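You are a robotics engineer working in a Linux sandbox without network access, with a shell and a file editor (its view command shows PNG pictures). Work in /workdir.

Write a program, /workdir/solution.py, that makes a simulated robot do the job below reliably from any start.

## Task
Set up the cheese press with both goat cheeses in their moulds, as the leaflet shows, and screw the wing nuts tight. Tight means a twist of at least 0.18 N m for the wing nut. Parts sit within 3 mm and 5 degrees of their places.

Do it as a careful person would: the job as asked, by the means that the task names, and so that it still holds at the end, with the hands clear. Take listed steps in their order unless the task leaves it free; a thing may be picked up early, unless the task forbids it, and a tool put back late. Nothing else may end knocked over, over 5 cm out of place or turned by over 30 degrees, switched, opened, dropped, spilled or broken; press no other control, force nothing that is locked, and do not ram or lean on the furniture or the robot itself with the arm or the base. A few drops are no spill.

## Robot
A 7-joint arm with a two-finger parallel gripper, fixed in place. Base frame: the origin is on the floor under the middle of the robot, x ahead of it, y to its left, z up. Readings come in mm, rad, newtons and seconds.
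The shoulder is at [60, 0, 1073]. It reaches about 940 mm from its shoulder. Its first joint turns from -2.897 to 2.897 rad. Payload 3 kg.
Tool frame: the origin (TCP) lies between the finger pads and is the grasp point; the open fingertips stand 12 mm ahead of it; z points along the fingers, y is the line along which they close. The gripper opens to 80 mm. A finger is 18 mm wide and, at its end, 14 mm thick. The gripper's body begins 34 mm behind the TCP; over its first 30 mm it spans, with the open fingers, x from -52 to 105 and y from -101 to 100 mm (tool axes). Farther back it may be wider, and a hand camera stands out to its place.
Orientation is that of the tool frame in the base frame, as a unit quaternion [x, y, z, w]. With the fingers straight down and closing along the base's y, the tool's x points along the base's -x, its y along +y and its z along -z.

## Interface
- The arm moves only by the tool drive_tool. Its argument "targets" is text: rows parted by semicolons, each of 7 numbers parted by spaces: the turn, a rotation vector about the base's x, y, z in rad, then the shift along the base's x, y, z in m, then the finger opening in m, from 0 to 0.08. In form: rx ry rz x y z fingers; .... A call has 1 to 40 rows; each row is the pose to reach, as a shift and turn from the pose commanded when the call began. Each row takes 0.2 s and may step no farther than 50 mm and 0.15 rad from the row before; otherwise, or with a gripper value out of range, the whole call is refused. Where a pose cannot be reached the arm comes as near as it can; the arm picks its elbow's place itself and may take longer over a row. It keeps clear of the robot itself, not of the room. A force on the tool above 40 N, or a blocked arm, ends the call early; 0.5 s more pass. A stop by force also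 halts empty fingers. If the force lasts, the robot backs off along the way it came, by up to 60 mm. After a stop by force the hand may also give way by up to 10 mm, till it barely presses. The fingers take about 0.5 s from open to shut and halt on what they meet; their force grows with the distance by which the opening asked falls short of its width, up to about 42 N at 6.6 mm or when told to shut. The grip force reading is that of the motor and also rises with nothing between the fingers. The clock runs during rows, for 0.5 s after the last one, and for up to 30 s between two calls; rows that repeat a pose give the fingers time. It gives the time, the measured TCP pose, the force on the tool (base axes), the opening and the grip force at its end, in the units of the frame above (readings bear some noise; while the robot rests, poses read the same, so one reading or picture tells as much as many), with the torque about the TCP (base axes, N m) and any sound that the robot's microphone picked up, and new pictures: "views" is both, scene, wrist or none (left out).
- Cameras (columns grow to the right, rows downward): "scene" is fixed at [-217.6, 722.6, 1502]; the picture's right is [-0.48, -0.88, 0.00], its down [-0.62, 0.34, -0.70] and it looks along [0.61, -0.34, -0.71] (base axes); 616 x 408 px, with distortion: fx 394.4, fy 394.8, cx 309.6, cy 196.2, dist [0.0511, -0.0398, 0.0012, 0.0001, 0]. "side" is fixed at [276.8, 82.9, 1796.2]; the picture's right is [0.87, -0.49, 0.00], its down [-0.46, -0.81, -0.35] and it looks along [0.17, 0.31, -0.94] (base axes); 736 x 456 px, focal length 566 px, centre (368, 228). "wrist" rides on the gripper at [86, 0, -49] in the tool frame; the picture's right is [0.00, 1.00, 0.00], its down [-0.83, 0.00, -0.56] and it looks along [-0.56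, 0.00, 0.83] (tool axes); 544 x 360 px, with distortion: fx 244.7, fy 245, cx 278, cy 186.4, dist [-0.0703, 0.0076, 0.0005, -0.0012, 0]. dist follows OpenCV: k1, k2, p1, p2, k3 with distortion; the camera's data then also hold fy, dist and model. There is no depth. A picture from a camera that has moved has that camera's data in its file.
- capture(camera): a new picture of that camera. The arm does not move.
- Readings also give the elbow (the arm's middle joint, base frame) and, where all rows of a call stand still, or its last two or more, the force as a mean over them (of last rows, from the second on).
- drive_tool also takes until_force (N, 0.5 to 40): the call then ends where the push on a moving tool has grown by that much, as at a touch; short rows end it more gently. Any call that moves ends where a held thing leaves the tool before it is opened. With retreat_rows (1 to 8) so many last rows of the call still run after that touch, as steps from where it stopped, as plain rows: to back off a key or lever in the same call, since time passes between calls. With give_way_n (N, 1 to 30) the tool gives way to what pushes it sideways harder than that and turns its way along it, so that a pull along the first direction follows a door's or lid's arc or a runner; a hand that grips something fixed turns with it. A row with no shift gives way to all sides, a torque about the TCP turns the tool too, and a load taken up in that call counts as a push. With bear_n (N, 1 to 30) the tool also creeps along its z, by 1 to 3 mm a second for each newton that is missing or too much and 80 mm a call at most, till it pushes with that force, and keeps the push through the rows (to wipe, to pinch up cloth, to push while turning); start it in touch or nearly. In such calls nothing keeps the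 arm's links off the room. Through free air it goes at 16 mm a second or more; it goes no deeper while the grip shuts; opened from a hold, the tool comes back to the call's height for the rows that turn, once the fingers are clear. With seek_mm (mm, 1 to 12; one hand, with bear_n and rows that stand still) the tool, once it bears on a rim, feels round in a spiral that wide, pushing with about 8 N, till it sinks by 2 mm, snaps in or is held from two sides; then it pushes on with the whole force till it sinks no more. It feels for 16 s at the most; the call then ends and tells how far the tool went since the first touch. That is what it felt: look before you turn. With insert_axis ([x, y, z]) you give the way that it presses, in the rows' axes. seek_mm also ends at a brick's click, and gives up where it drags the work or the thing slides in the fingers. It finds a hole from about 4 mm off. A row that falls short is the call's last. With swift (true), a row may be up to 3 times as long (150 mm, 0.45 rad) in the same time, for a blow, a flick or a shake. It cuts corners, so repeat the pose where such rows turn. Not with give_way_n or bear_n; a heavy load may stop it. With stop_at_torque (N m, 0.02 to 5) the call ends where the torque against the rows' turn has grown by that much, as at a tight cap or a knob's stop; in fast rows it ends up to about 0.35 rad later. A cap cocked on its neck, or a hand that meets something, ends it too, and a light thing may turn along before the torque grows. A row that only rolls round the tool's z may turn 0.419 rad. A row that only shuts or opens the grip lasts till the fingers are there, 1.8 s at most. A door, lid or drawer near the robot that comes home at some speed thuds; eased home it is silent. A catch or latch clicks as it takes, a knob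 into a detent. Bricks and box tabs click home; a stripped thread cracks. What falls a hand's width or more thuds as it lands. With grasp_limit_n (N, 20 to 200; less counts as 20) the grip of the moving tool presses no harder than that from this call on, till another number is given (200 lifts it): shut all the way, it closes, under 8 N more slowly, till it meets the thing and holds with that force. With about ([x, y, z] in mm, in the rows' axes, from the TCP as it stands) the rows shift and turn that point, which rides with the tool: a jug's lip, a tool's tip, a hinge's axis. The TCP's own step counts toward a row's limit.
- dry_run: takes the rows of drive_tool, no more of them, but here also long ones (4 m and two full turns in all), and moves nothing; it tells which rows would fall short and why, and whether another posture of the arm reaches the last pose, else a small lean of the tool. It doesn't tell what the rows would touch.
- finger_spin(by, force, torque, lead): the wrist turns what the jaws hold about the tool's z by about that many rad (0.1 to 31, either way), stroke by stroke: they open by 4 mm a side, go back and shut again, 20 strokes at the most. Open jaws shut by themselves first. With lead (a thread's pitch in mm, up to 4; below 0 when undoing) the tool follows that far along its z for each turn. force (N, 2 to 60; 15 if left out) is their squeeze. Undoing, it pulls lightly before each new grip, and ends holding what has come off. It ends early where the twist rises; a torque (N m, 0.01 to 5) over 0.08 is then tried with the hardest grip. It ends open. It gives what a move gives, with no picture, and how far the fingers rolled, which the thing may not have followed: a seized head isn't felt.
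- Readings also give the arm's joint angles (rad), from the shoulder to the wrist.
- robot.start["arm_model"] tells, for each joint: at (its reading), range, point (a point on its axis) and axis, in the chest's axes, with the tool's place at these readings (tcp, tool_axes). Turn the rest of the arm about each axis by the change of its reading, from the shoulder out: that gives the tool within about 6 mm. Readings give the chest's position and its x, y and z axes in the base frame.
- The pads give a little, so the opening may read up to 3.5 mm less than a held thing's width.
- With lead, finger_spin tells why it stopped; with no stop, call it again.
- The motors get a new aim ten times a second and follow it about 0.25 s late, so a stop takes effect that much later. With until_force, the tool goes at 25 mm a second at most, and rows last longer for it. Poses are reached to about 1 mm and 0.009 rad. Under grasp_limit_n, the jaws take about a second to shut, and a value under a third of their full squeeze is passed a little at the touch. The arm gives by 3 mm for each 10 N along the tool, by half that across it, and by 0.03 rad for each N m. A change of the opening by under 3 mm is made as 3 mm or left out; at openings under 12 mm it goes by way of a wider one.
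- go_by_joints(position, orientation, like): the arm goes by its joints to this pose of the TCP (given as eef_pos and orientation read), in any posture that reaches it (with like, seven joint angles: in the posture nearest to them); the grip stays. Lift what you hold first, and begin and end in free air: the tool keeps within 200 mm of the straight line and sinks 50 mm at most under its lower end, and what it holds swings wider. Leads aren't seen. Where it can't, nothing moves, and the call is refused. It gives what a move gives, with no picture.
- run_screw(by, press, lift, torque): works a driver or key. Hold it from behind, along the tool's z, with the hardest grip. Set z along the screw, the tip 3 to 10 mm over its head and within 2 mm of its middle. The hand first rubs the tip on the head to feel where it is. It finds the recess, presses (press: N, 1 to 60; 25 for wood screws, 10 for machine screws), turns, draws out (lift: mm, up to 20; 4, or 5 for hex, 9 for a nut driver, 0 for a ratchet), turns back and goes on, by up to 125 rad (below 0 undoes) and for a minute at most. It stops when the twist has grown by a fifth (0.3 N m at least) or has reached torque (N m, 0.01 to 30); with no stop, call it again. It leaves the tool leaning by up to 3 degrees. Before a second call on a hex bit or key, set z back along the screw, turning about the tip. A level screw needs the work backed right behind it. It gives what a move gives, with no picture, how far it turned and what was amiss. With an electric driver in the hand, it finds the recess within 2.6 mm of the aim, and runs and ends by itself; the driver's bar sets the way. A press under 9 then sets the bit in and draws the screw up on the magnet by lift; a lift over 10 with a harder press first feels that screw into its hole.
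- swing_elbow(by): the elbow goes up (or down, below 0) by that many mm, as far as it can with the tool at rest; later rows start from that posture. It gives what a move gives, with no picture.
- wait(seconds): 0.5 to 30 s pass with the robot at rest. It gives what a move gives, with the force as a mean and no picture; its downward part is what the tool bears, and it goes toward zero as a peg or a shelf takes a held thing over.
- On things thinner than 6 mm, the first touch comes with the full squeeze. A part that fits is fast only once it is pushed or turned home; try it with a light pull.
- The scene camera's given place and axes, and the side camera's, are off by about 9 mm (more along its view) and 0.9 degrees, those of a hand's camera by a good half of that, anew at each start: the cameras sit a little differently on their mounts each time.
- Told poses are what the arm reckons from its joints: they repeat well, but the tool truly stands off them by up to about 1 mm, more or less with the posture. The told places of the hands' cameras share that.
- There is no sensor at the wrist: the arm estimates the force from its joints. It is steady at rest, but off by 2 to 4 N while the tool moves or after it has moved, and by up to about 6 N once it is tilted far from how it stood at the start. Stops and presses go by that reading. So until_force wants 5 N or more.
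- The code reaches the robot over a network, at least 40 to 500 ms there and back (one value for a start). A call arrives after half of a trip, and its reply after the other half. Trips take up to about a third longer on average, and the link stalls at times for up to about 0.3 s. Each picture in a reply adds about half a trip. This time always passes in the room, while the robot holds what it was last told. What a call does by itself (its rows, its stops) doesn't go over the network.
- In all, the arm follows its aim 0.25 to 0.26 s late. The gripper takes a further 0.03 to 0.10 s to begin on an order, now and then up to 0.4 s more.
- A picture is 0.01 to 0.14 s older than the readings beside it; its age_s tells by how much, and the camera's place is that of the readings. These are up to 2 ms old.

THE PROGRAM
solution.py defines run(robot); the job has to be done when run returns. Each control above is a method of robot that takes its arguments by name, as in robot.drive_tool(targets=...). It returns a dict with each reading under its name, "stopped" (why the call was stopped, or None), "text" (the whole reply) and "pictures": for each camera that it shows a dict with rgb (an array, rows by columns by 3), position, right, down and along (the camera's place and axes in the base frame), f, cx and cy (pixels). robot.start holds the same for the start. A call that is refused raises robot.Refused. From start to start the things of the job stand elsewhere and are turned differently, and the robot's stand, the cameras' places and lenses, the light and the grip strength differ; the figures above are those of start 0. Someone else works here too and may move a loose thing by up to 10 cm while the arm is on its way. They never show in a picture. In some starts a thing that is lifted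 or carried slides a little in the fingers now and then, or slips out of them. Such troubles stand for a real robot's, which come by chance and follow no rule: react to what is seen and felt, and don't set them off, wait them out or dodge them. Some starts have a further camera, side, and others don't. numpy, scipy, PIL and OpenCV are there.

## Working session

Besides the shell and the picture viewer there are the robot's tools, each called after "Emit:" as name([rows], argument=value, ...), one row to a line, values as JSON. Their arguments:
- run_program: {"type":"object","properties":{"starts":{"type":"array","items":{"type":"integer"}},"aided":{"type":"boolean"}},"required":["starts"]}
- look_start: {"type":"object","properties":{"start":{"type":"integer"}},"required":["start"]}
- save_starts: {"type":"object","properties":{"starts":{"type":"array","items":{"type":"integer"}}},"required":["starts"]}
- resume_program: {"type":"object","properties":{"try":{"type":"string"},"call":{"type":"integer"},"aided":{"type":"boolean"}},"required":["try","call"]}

Start 0 reads:
time_s: 0.0
eef_pos: [402.3, -69.5, 1018.2]
orientation: [0.0, 1.0, 0.0, 0.0]
wrist_force: [0.0, 0.0, 0.0]
moment: [0.0, 0.0, 0.0]
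grip_width: 80.1
gripper_force: 0.0
joint angles: [-0.185, -0.56, -0.016, 2.759, -0.01, 0.941, -0.192]
elbow: [-35.9, 16.9, 1385.0]
chest position: [-0.1, -0.2, 1073.3]
chest axes: [[1.0, 0.0, 0.0], [0.0, 1.0, 0.0], [0.0, 0.0, 1.0]]
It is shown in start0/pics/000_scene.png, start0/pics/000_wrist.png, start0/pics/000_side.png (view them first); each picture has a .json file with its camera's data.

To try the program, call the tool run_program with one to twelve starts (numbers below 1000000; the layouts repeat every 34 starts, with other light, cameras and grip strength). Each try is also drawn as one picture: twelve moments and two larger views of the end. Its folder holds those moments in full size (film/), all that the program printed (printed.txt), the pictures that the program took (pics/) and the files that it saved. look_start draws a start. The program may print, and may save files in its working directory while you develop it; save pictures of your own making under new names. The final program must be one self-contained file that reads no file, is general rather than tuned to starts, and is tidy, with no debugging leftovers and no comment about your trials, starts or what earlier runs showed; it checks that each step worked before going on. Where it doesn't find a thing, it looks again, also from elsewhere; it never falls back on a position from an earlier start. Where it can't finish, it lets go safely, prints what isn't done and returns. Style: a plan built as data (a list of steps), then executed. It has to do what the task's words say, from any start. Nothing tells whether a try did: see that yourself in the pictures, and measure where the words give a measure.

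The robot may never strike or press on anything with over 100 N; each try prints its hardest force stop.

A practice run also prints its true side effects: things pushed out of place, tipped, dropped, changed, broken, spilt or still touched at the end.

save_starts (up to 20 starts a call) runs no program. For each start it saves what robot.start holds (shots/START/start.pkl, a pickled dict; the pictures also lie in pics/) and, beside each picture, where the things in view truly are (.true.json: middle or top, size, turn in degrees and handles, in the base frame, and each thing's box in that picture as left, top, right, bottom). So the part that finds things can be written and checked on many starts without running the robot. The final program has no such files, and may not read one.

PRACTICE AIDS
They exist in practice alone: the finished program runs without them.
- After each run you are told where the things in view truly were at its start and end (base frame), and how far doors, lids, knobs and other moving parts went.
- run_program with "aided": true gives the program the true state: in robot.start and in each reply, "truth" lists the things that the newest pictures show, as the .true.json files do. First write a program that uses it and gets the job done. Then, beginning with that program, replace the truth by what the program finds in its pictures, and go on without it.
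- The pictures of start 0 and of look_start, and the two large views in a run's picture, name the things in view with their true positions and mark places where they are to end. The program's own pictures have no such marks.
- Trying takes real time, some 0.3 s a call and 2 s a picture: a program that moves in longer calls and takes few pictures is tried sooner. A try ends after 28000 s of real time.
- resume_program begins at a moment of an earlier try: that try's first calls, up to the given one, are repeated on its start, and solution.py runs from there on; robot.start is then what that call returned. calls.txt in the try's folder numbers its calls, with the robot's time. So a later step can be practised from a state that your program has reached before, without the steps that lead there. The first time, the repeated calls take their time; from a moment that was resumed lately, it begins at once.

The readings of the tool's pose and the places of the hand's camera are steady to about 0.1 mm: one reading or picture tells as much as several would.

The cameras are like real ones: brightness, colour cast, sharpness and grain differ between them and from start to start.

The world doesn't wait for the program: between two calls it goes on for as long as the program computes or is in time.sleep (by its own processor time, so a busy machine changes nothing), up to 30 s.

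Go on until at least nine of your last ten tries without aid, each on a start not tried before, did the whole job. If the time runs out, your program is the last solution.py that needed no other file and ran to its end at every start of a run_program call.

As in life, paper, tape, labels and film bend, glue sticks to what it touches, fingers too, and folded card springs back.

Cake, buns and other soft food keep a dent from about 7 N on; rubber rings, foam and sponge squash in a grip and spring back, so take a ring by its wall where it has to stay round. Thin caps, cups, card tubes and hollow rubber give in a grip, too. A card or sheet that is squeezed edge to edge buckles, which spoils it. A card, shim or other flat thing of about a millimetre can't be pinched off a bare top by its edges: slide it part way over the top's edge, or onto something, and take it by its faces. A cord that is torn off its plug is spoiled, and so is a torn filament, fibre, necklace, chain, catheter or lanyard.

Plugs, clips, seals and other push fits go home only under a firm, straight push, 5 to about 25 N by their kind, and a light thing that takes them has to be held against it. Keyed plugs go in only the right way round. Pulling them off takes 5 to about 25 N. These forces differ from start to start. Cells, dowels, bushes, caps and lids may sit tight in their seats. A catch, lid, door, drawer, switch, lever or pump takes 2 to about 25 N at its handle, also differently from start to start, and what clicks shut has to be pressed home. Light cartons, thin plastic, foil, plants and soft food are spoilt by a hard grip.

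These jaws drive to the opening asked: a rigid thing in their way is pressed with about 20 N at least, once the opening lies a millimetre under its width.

```bash
cd /workdir; ls -laR . | head -50; cat start0/pics/*.json; nproc; free -g; python3 -V; pip list 2>/dev/null
```

```text
.:
total 16
drwxr-xr-x  4 agent agent 4096 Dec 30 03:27 .
drwxr-xr-x 22 root  root  4096 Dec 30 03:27 ..
drwxr-xr-x  2 agent agent 4096 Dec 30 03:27 pics
drwxr-xr-x  3 agent agent 4096 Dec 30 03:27 start0

./pics:
total 8
drwxr-xr-x 2 agent agent 4096 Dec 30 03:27 .
drwxr-xr-x 4 agent agent 4096 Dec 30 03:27 ..

./start0:
total 12
drwxr-xr-x 3 agent agent 4096 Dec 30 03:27 .
drwxr-xr-x 4 agent agent 4096 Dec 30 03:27 ..
drwxr-xr-x 2 agent agent 4096 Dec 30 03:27 pics

./start0/pics:
total 1244
drwxr-xr-x 2 agent agent   4096 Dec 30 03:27 .
drwxr-xr-x 3 agent agent   4096 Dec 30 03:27 ..
-rw-r--r-- 1 agent agent    275 Jan  1  1970 000_scene.json
-rw-r--r-- 1 agent agent 412098 Jan  1  1970 000_scene.png
-rw-r--r-- 1 agent agent    194 Jan  1  1970 000_side.json
-rw-r--r-- 1 agent agent 542514 Jan  1  1970 000_side.png
-rw-r--r-- 1 agent agent    273 Jan  1  1970 000_wrist.json
-rw-r--r-- 1 agent agent 294604 Jan  1  1970 000_wrist.png
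{"position": [-217.6, 722.6, 1502.0], "right": [-0.4826, -0.8759, 0.0], "down": [-0.6249, 0.3443, -0.7007], "along": [0.6137, -0.3381, -0.7135], "f": 394.4, "cx": 309.6, "cy": 196.2, "fy": 394.8, "dist": [0.0511, -0.0398, 0.0012, 0.0001, 0], "model": "radial", "age_s": 0.03}{"position": [276.8, 82.9, 1796.2], "right": [0.8691, -0.4947, 0.0], "down": [-0.463, -0.8133, -0.3525], "along": [0.1744, 0.3064, -0.9358], "f": 566.4, "cx": 368.0, "cy": 228.0, "age_s": 0.029}{"position": [316.2, -69.0, 1067.0], "right": [-0.0003, 1.0, 0.0014], "down": [0.8273, -0.0005, 0.5617], "along": [0.5617, 0.0014, -0.8273], "f": 244.7, "cx": 278.0, "cy": 186.4, "fy": 245.0, "dist": [-0.0703, 0.0076, 0.0005, -0.0012, 0], "model": "radial", "age_s": 0.051}2
               total        used        free      shared  buff/cache   available
Mem:               3           0           3           0           0           3
Swap:              0           0           0
Python 3.13.15
```

View /workdir/start0/pics/000_scene.png

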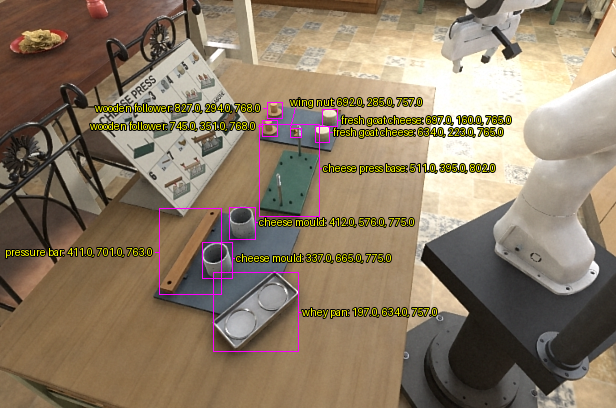

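View /workdir/start0/pics/000_wrist.png

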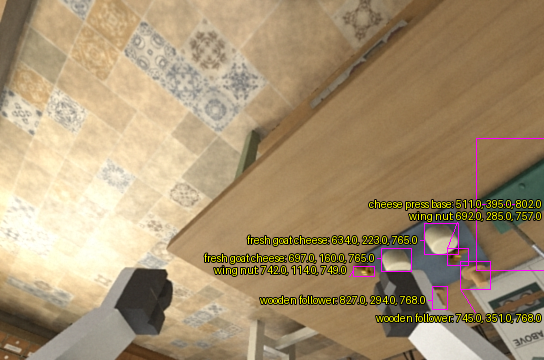

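View /workdir/start0/pics/000_side.png

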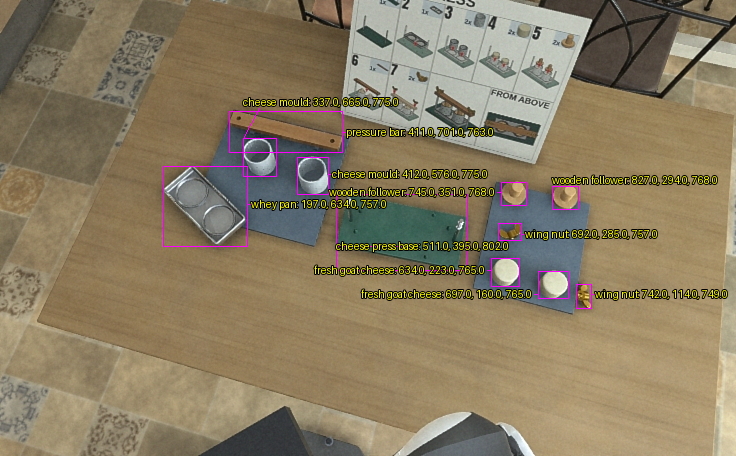

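Emit:
save_starts(starts=[0,1,2,3,4,5,6,7,8,9,10,11,12,13,14,15,16,17,18,19])

```text
shots/0: start.pkl, pics/000_scene.true.json, pics/000_wrist.true.json, pics/000_side.true.json
shots/1: start.pkl, pics/000_scene.true.json, pics/000_wrist.true.json, pics/000_side.true.json
shots/2: start.pkl, pics/000_scene.true.json, pics/000_wrist.true.json, pics/000_side.true.json
shots/3: start.pkl, pics/000_scene.true.json, pics/000_wrist.true.json, pics/000_side.true.json
shots/4: start.pkl, pics/000_scene.true.json, pics/000_wrist.true.json, pics/000_side.true.json
shots/5: start.pkl, pics/000_scene.true.json, pics/000_wrist.true.json, pics/000_side.true.json
shots/6: start.pkl, pics/000_scene.true.json, pics/000_wrist.true.json, pics/000_side.true.json
shots/7: start.pkl, pics/000_scene.true.json, pics/000_wrist.true.json, pics/000_side.true.json
shots/8: start.pkl, pics/000_scene.true.json, pics/000_wrist.true.json, pics/000_side.true.json
shots/9: start.pkl, pics/000_scene.true.json, pics/000_wrist.true.json, pics/000_side.true.json
shots/10: start.pkl, pics/000_scene.true.json, pics/000_wrist.true.json, pics/000_side.true.json
shots/11: start.pkl, pics/000_scene.true.json, pics/000_wrist.true.json, pics/000_side.true.json
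shots/12: start.pkl, pics/000_scene.true.json, pics/000_wrist.true.json, pics/000_side.true.json
shots/13: start.pkl, pics/000_scene.true.json, pics/000_wrist.true.json, pics/000_side.true.json
shots/14: start.pkl, pics/000_scene.true.json, pics/000_wrist.true.json, pics/000_side.true.json
shots/15: start.pkl, pics/000_scene.true.json, pics/000_wrist.true.json, pics/000_side.true.json
shots/16: start.pkl, pics/000_scene.true.json, pics/000_wrist.true.json, pics/000_side.true.json
shots/17: start.pkl, pics/000_scene.true.json, pics/000_wrist.true.json, pics/000_side.true.json
shots/18: start.pkl, pics/000_scene.true.json, pics/000_wrist.true.json, pics/000_side.true.json
shots/19: start.pkl, pics/000_scene.true.json, pics/000_wrist.true.json, pics/000_side.true.json
```

```bash
cd /workdir; ls -R shots | head -40; python3 -c "
import numpy, scipy, PIL, cv2
print(numpy.__version__, scipy.__version__, PIL.__version__, cv2.__version__)
"; python3 -c "import matplotlib" ; python3 -c "import torch"; python3 -c "import sklearn"; which gcc g++ cc
```

```text
shots:
0
1
10
11
12
13
14
15
16
17
18
19
2
3
4
5
6
7
8
9

shots/0:
pics
start.pkl

shots/0/pics:
000_scene.json
000_scene.png
000_scene.true.json
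000_side.json
000_side.png
000_side.true.json
000_wrist.json
000_wrist.png
000_wrist.true.json

shots/1:
pics
start.pkl
2.3.5 1.16.1 12.3.0 4.12.0Traceback (most recent call last):
  File "<string>", line 1, in <module>
    import matplotlib
ModuleNotFoundError: No module named 'matplotlib'
Traceback (most recent call last):
  File "<string>", line 1, in <module>
    import torch
ModuleNotFoundError: No module named 'torch'
Traceback (most recent call last):
  File "<string>", line 1, in <module>
    import sklearn
ModuleNotFoundError: No module named 'sklearn'
which: no gcc in (/usr/local/sbin:/usr/local/bin:/usr/sbin:/usr/bin:/sbin:/bin)
which: no g++ in (/usr/local/sbin:/usr/local/bin:/usr/sbin:/usr/bin:/sbin:/bin)
which: no cc in (/usr/local/sbin:/usr/local/bin:/usr/sbin:/usr/bin:/sbin:/bin)
```

Emit:
save_starts(starts=[20,21,22,23,24,25,26,27,28,29,30,31,32,33,34,35,36,37,38,39])

```text
shots/20: start.pkl, pics/000_scene.true.json, pics/000_wrist.true.json, pics/000_side.true.json
shots/21: start.pkl, pics/000_scene.true.json, pics/000_wrist.true.json, pics/000_side.true.json
shots/22: start.pkl, pics/000_scene.true.json, pics/000_wrist.true.json, pics/000_side.true.json
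shots/23: start.pkl, pics/000_scene.true.json, pics/000_wrist.true.json, pics/000_side.true.json
shots/24: start.pkl, pics/000_scene.true.json, pics/000_wrist.true.json, pics/000_side.true.json
shots/25: start.pkl, pics/000_scene.true.json, pics/000_wrist.true.json, pics/000_side.true.json
shots/26: start.pkl, pics/000_scene.true.json, pics/000_wrist.true.json, pics/000_side.true.json
shots/27: start.pkl, pics/000_scene.true.json, pics/000_wrist.true.json, pics/000_side.true.json
shots/28: start.pkl, pics/000_scene.true.json, pics/000_wrist.true.json, pics/000_side.true.json
shots/29: start.pkl, pics/000_scene.true.json, pics/000_wrist.true.json, pics/000_side.true.json
shots/30: start.pkl, pics/000_scene.true.json, pics/000_wrist.true.json, pics/000_side.true.json
shots/31: start.pkl, pics/000_scene.true.json, pics/000_wrist.true.json, pics/000_side.true.json
shots/32: start.pkl, pics/000_scene.true.json, pics/000_wrist.true.json, pics/000_side.true.json
shots/33: start.pkl, pics/000_scene.true.json, pics/000_wrist.true.json, pics/000_side.true.json
shots/34: start.pkl, pics/000_scene.true.json, pics/000_wrist.true.json, pics/000_side.true.json
shots/35: start.pkl, pics/000_scene.true.json, pics/000_wrist.true.json, pics/000_side.true.json
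shots/36: start.pkl, pics/000_scene.true.json, pics/000_wrist.true.json, pics/000_side.true.json
shots/37: start.pkl, pics/000_scene.true.json, pics/000_wrist.true.json, pics/000_side.true.json
shots/38: start.pkl, pics/000_scene.true.json, pics/000_wrist.true.json, pics/000_side.true.json
shots/39: start.pkl, pics/000_scene.true.json, pics/000_wrist.true.json, pics/000_side.true.json
```

```bash
cd /workdir; cat shots/0/pics/000_side.true.json; echo; cat shots/1/pics/000_side.true.json; echo; python3 -c "
import pickle
d=pickle.load(open('shots/0/start.pkl','rb'))
for k,v in d.items():
    if k=='pictures':
        for c,p in v.items():
            print(c,{a:(b if a!='rgb' else b.shape) for a,b in p.items()})
    else: print(k,v)
"
```

```text
{"time_s": 0.0, "things": [{"name": "cheese press base", "centre": [511.0, 395.0, 802.0], "size": [240.0, 110.0, 124.0], "yaw": -42.0, "tilt": 0, "foot_top_z": [740.0, 863.0], "box": [336, 194, 467, 270]}, {"name": "whey pan", "centre": [197.0, 634.0, 757.0], "size": [166.0, 78.0, 18.0], "yaw": -74.0, "tilt": 0, "foot_top_z": [748.0, 766.0], "box": [163, 166, 247, 246]}, {"name": "cheese mould", "centre": [337.0, 665.0, 775.0], "size": [56.0, 56.0, 55.0], "yaw": -127.0, "tilt": 0, "foot_top_z": [748.0, 803.0], "box": [243, 138, 276, 176]}, {"name": "fresh goat cheese", "centre": [634.0, 223.0, 765.0], "size": [46.0, 46.0, 34.0], "yaw": -45.0, "tilt": 0, "foot_top_z": [748.0, 782.0], "box": [491, 258, 519, 286]}, {"name": "wooden follower", "centre": [827.0, 294.0, 768.0], "size": [48.0, 48.0, 40.0], "yaw": 76.0, "tilt": 0, "foot_top_z": [748.0, 788.0], "box": [552, 186, 578, 209]}, {"name": "cheese mould", "centre": [412.0, 576.0, 775.0], "size": [56.0, 56.0, 55.0], "yaw": -87.0, "tilt": 0, "foot_top_z": [748.0, 803.0], "box":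 [297, 157, 328, 194]}, {"name": "fresh goat cheese", "centre": [697.0, 160.0, 765.0], "size": [46.0, 46.0, 34.0], "yaw": -45.0, "tilt": 0, "foot_top_z": [748.0, 782.0], "box": [538, 271, 568, 298]}, {"name": "wooden follower", "centre": [745.0, 351.0, 768.0], "size": [48.0, 48.0, 40.0], "yaw": 27.0, "tilt": 0, "foot_top_z": [748.0, 788.0], "box": [501, 182, 526, 205]}, {"name": "pressure bar", "centre": [411.0, 701.0, 763.0], "size": [236.0, 30.0, 14.0], "yaw": -45.0, "tilt": 0, "foot_top_z": [756.0, 770.0], "box": [229, 111, 342, 152]}, {"name": "wing nut", "centre": [692.0, 285.0, 757.0], "size": [46.0, 19.0, 24.0], "yaw": 172.0, "tilt": 90, "foot_top_z": [748.0, 767.0], "box": [498, 223, 521, 240]}, {"name": "wing nut", "centre": [742.0, 114.0, 749.0], "size": [46.0, 19.0, 24.0], "yaw": 64.0, "tilt": 126, "foot_top_z": [734.0, 764.0], "box": [576, 284, 591, 308]}]}
{"time_s": 0.0, "things": [{"name": "cheese press base", "centre": [553.0, -189.0, 802.0], "size": [240.0, 110.0, 124.0], "yaw": -94.0, "tilt": 0, "foot_top_z": [740.0, 863.0], "box": [318, 170, 437, 258]}, {"name": "whey pan", "centre": [463.0, 56.0, 757.0], "size": [166.0, 78.0, 18.0], "yaw": -68.0, "tilt": 0, "foot_top_z": [748.0, 766.0], "box": [217, 193, 296, 230]}, {"name": "cheese mould", "centre": [625.0, 131.0, 775.0], "size": [56.0, 56.0, 55.0], "yaw": -174.0, "tilt": 0, "foot_top_z": [748.0, 803.0], "box": [238, 115, 269, 149]}, {"name": "fresh goat cheese", "centre": [671.0, -462.0, 765.0], "size": [46.0, 46.0, 34.0], "yaw": -125.0, "tilt": 0, "foot_top_z": [748.0, 782.0], "box": [502, 193, 527, 217]}, {"name": "wooden follower", "centre": [573.0, -413.0, 768.0], "size": [48.0, 48.0, 40.0], "yaw": 108.0, "tilt": 0, "foot_top_z": [748.0, 788.0], "box": [467, 228, 490, 251]}, {"name": "cheese mould",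 "centre": [484.0, 198.0, 775.0], "size": [56.0, 56.0, 55.0], "yaw": 24.0, "tilt": 0, "foot_top_z": [748.0, 803.0], "box": [182, 161, 216, 194]}, {"name": "fresh goat cheese", "centre": [506.0, -480.0, 765.0], "size": [46.0, 46.0, 34.0], "yaw": -90.0, "tilt": 0, "foot_top_z": [748.0, 782.0], "box": [488, 266, 514, 290]}, {"name": "wooden follower", "centre": [589.0, -480.0, 768.0], "size": [48.0, 48.0, 40.0], "yaw": -90.0, "tilt": 0, "foot_top_z": [748.0, 788.0], "box": [499, 232, 522, 255]}, {"name": "pressure bar", "centre": [684.0, 96.0, 763.0], "size": [236.0, 30.0, 14.0], "yaw": -93.0, "tilt": 0, "foot_top_z": [756.0, 770.0], "box": [230, 92, 330, 144]}, {"name": "wing nut", "centre": [694.0, -333.0, 749.0], "size": [46.0, 19.0, 24.0], "yaw": -63.0, "tilt": 90, "foot_top_z": [733.0, 765.0], "box": [450, 172, 471, 185]}, {"name": "wing nut", "centre": [697.0, -535.0, 749.0], "size": [46.0, 19.0, 24.0], "yaw": 159.0, "tilt": 90, "foot_top_z": [733.0, 765.0], "box": [539, 198, 555, 215]}, {"name": "curd board", "centre": [581.0, -435.0, 744.0], "size": [190.0, 230.0, 8.0], "yaw": -90.0, "tilt": 0, "foot_top_z": [740.0, 748.0], "box": [430, 179, 545, 306]}]}
stopped None
text time_s: 0.0
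eef_pos: [402.3, -69.5, 1018.2]
orientation: [0.0, 1.0, 0.0, 0.0]
wrist_force: [0.0, 0.0, 0.0]
moment: [0.0, 0.0, 0.0]
grip_width: 80.1
gripper_force: 0.0
joint angles: [-0.185, -0.56, -0.016, 2.759, -0.01, 0.941, -0.192]
elbow: [-35.9, 16.9, 1385.0]
chest position: [-0.1, -0.2, 1073.3]
chest axes: [[1.0, 0.0, 0.0], [0.0, 1.0, 0.0], [0.0, 0.0, 1.0]]
time_s 0.0
eef_pos [402.3, -69.5, 1018.2]
orientation [0.0, 1.0, 0.0, 0.0]
wrist_force [0.0, 0.0, 0.0]
moment [0.0, 0.0, 0.0]
grip_width 80.1
gripper_force 0.0
joint angles [-0.185, -0.56, -0.016, 2.759, -0.01, 0.941, -0.192]
elbow [-35.9, 16.9, 1385.0]
chest position [-0.1, -0.2, 1073.3]
chest axes [[1.0, 0.0, 0.0], [0.0, 1.0, 0.0], [0.0, 0.0, 1.0]]
scene {'position': array([-217.6,  722.6, 1502. ]), 'right': array([-0.4826, -0.8759,  0.    ]), 'down': array([-0.6249,  0.3443, -0.7007]), 'along': array([ 0.6137, -0.3381, -0.7135]), 'f': 394.4, 'cx': 309.6, 'cy': 196.2, 'fy': 394.8, 'dist': array([ 0.0511, -0.0398,  0.0012,  0.0001,  0.    ]), 'model': 'radial', 'age_s': 0.03, 'rgb': (408, 616, 3)}
wrist {'position': array([ 316.2,  -69. , 1067. ]), 'right': array([-3.0e-04,  1.0e+00,  1.4e-03]), 'down': array([ 8.273e-01, -5.000e-04,  5.617e-01]), 'along': array([ 0.5617,  0.0014, -0.8273]), 'f': 244.7, 'cx': 278.0, 'cy': 186.4, 'fy': 245.0, 'dist': array([-0.0703,  0.0076,  0.0005, -0.0012,  0.    ]), 'model': 'radial', 'age_s': 0.051, 'rgb': (360, 544, 3)}
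side {'position': array([ 276.8,   82.9, 1796.2]), 'right': array([ 0.8691, -0.4947,  0.    ]), 'down': array([-0.463 , -0.8133, -0.3525]), 'along': array([ 0.1744,  0.3064, -0.9358]), 'f': 566.4, 'cx': 368.0, 'cy': 228.0, 'age_s': 0.029, 'rgb': (456, 736, 3)}
arm_model {'at': [-0.18448, -0.55973, -0.01571, 2.75989, -0.01012, 0.94126, -0.19164], 'range': [[-2.86234, 2.86234], [-1.72788, 1.72788], [-2.86234, 2.86234], [0.10472, 3.03687], [-2.86234, 2.86234], [-0.57596, 3.12414], [-3.64774, 2.07694]], 'point': [[60.0, 0.0, 0.0], [60.0, 0.0, 0.0], [-104.9, 30.8, 267.8], [-36.4, 16.7, 311.6], [315.8, -52.6, 152.2], [315.8, -52.6, 152.2], [402.2, -69.3, 45.2]], 'axis': [[0.0, 0.0, 1.0], [0.1834, 0.983, 0.0], [-0.5219, 0.0974, 0.8474], [0.1965, 0.9805, 0.0083], [0.7936, -0.154, -0.5887], [0.1906, 0.9817, 0.0001], [0.0002, 0.0001, -1.0]], 'slides': [False, False, False, False, False, False, False], 'tcp': [402.2, -69.3, -54.8], 'tool_axes': [[-1.0, 0.0002, -0.0002], [0.0002, 1.0, 0.0001], [0.0002, 0.0001, -1.0]]}
```

```bash
cd /workdir; mkdir -p tmp; cat > tmp/mont.py <<'E'
import sys,cv2,numpy as np
def mont(ims,cols,size=None):
    if size is None: size=(ims[0].shape[1],ims[0].shape[0])
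    ims=[cv2.resize(i,size,interpolation=cv2.INTER_AREA if i.shape[1]>size[0] else cv2.INTER_CUBIC) for i in ims]
    while len(ims)%cols: ims.append(np.zeros_like(ims[0]))
    return np.vstack([np.hstack(ims[i:i+cols]) for i in range(0,len(ims),cols)])
if __name__=='__main__':
    out,cols=sys.argv[1],int(sys.argv[2])
    cv2.imwrite(out,mont([cv2.imread(f) for f in sys.argv[3:]],cols))
E
python3 tmp/mont.py tmp/m1.png 3 shots/{0..11}/pics/000_scene.png
python3 tmp/mont.py tmp/m2.png 3 shots/{0..8}/pics/000_side.png
python3 - <<'E'
import cv2
im=cv2.imread('/workdir/shots/0/pics/000_side.png')
cv2.imwrite('/workdir/tmp/leaf.png',cv2.resize(im[0:170,330:600],None,fx=5,fy=5,interpolation=cv2.INTER_CUBIC))
E
```

```text
(no output)
```

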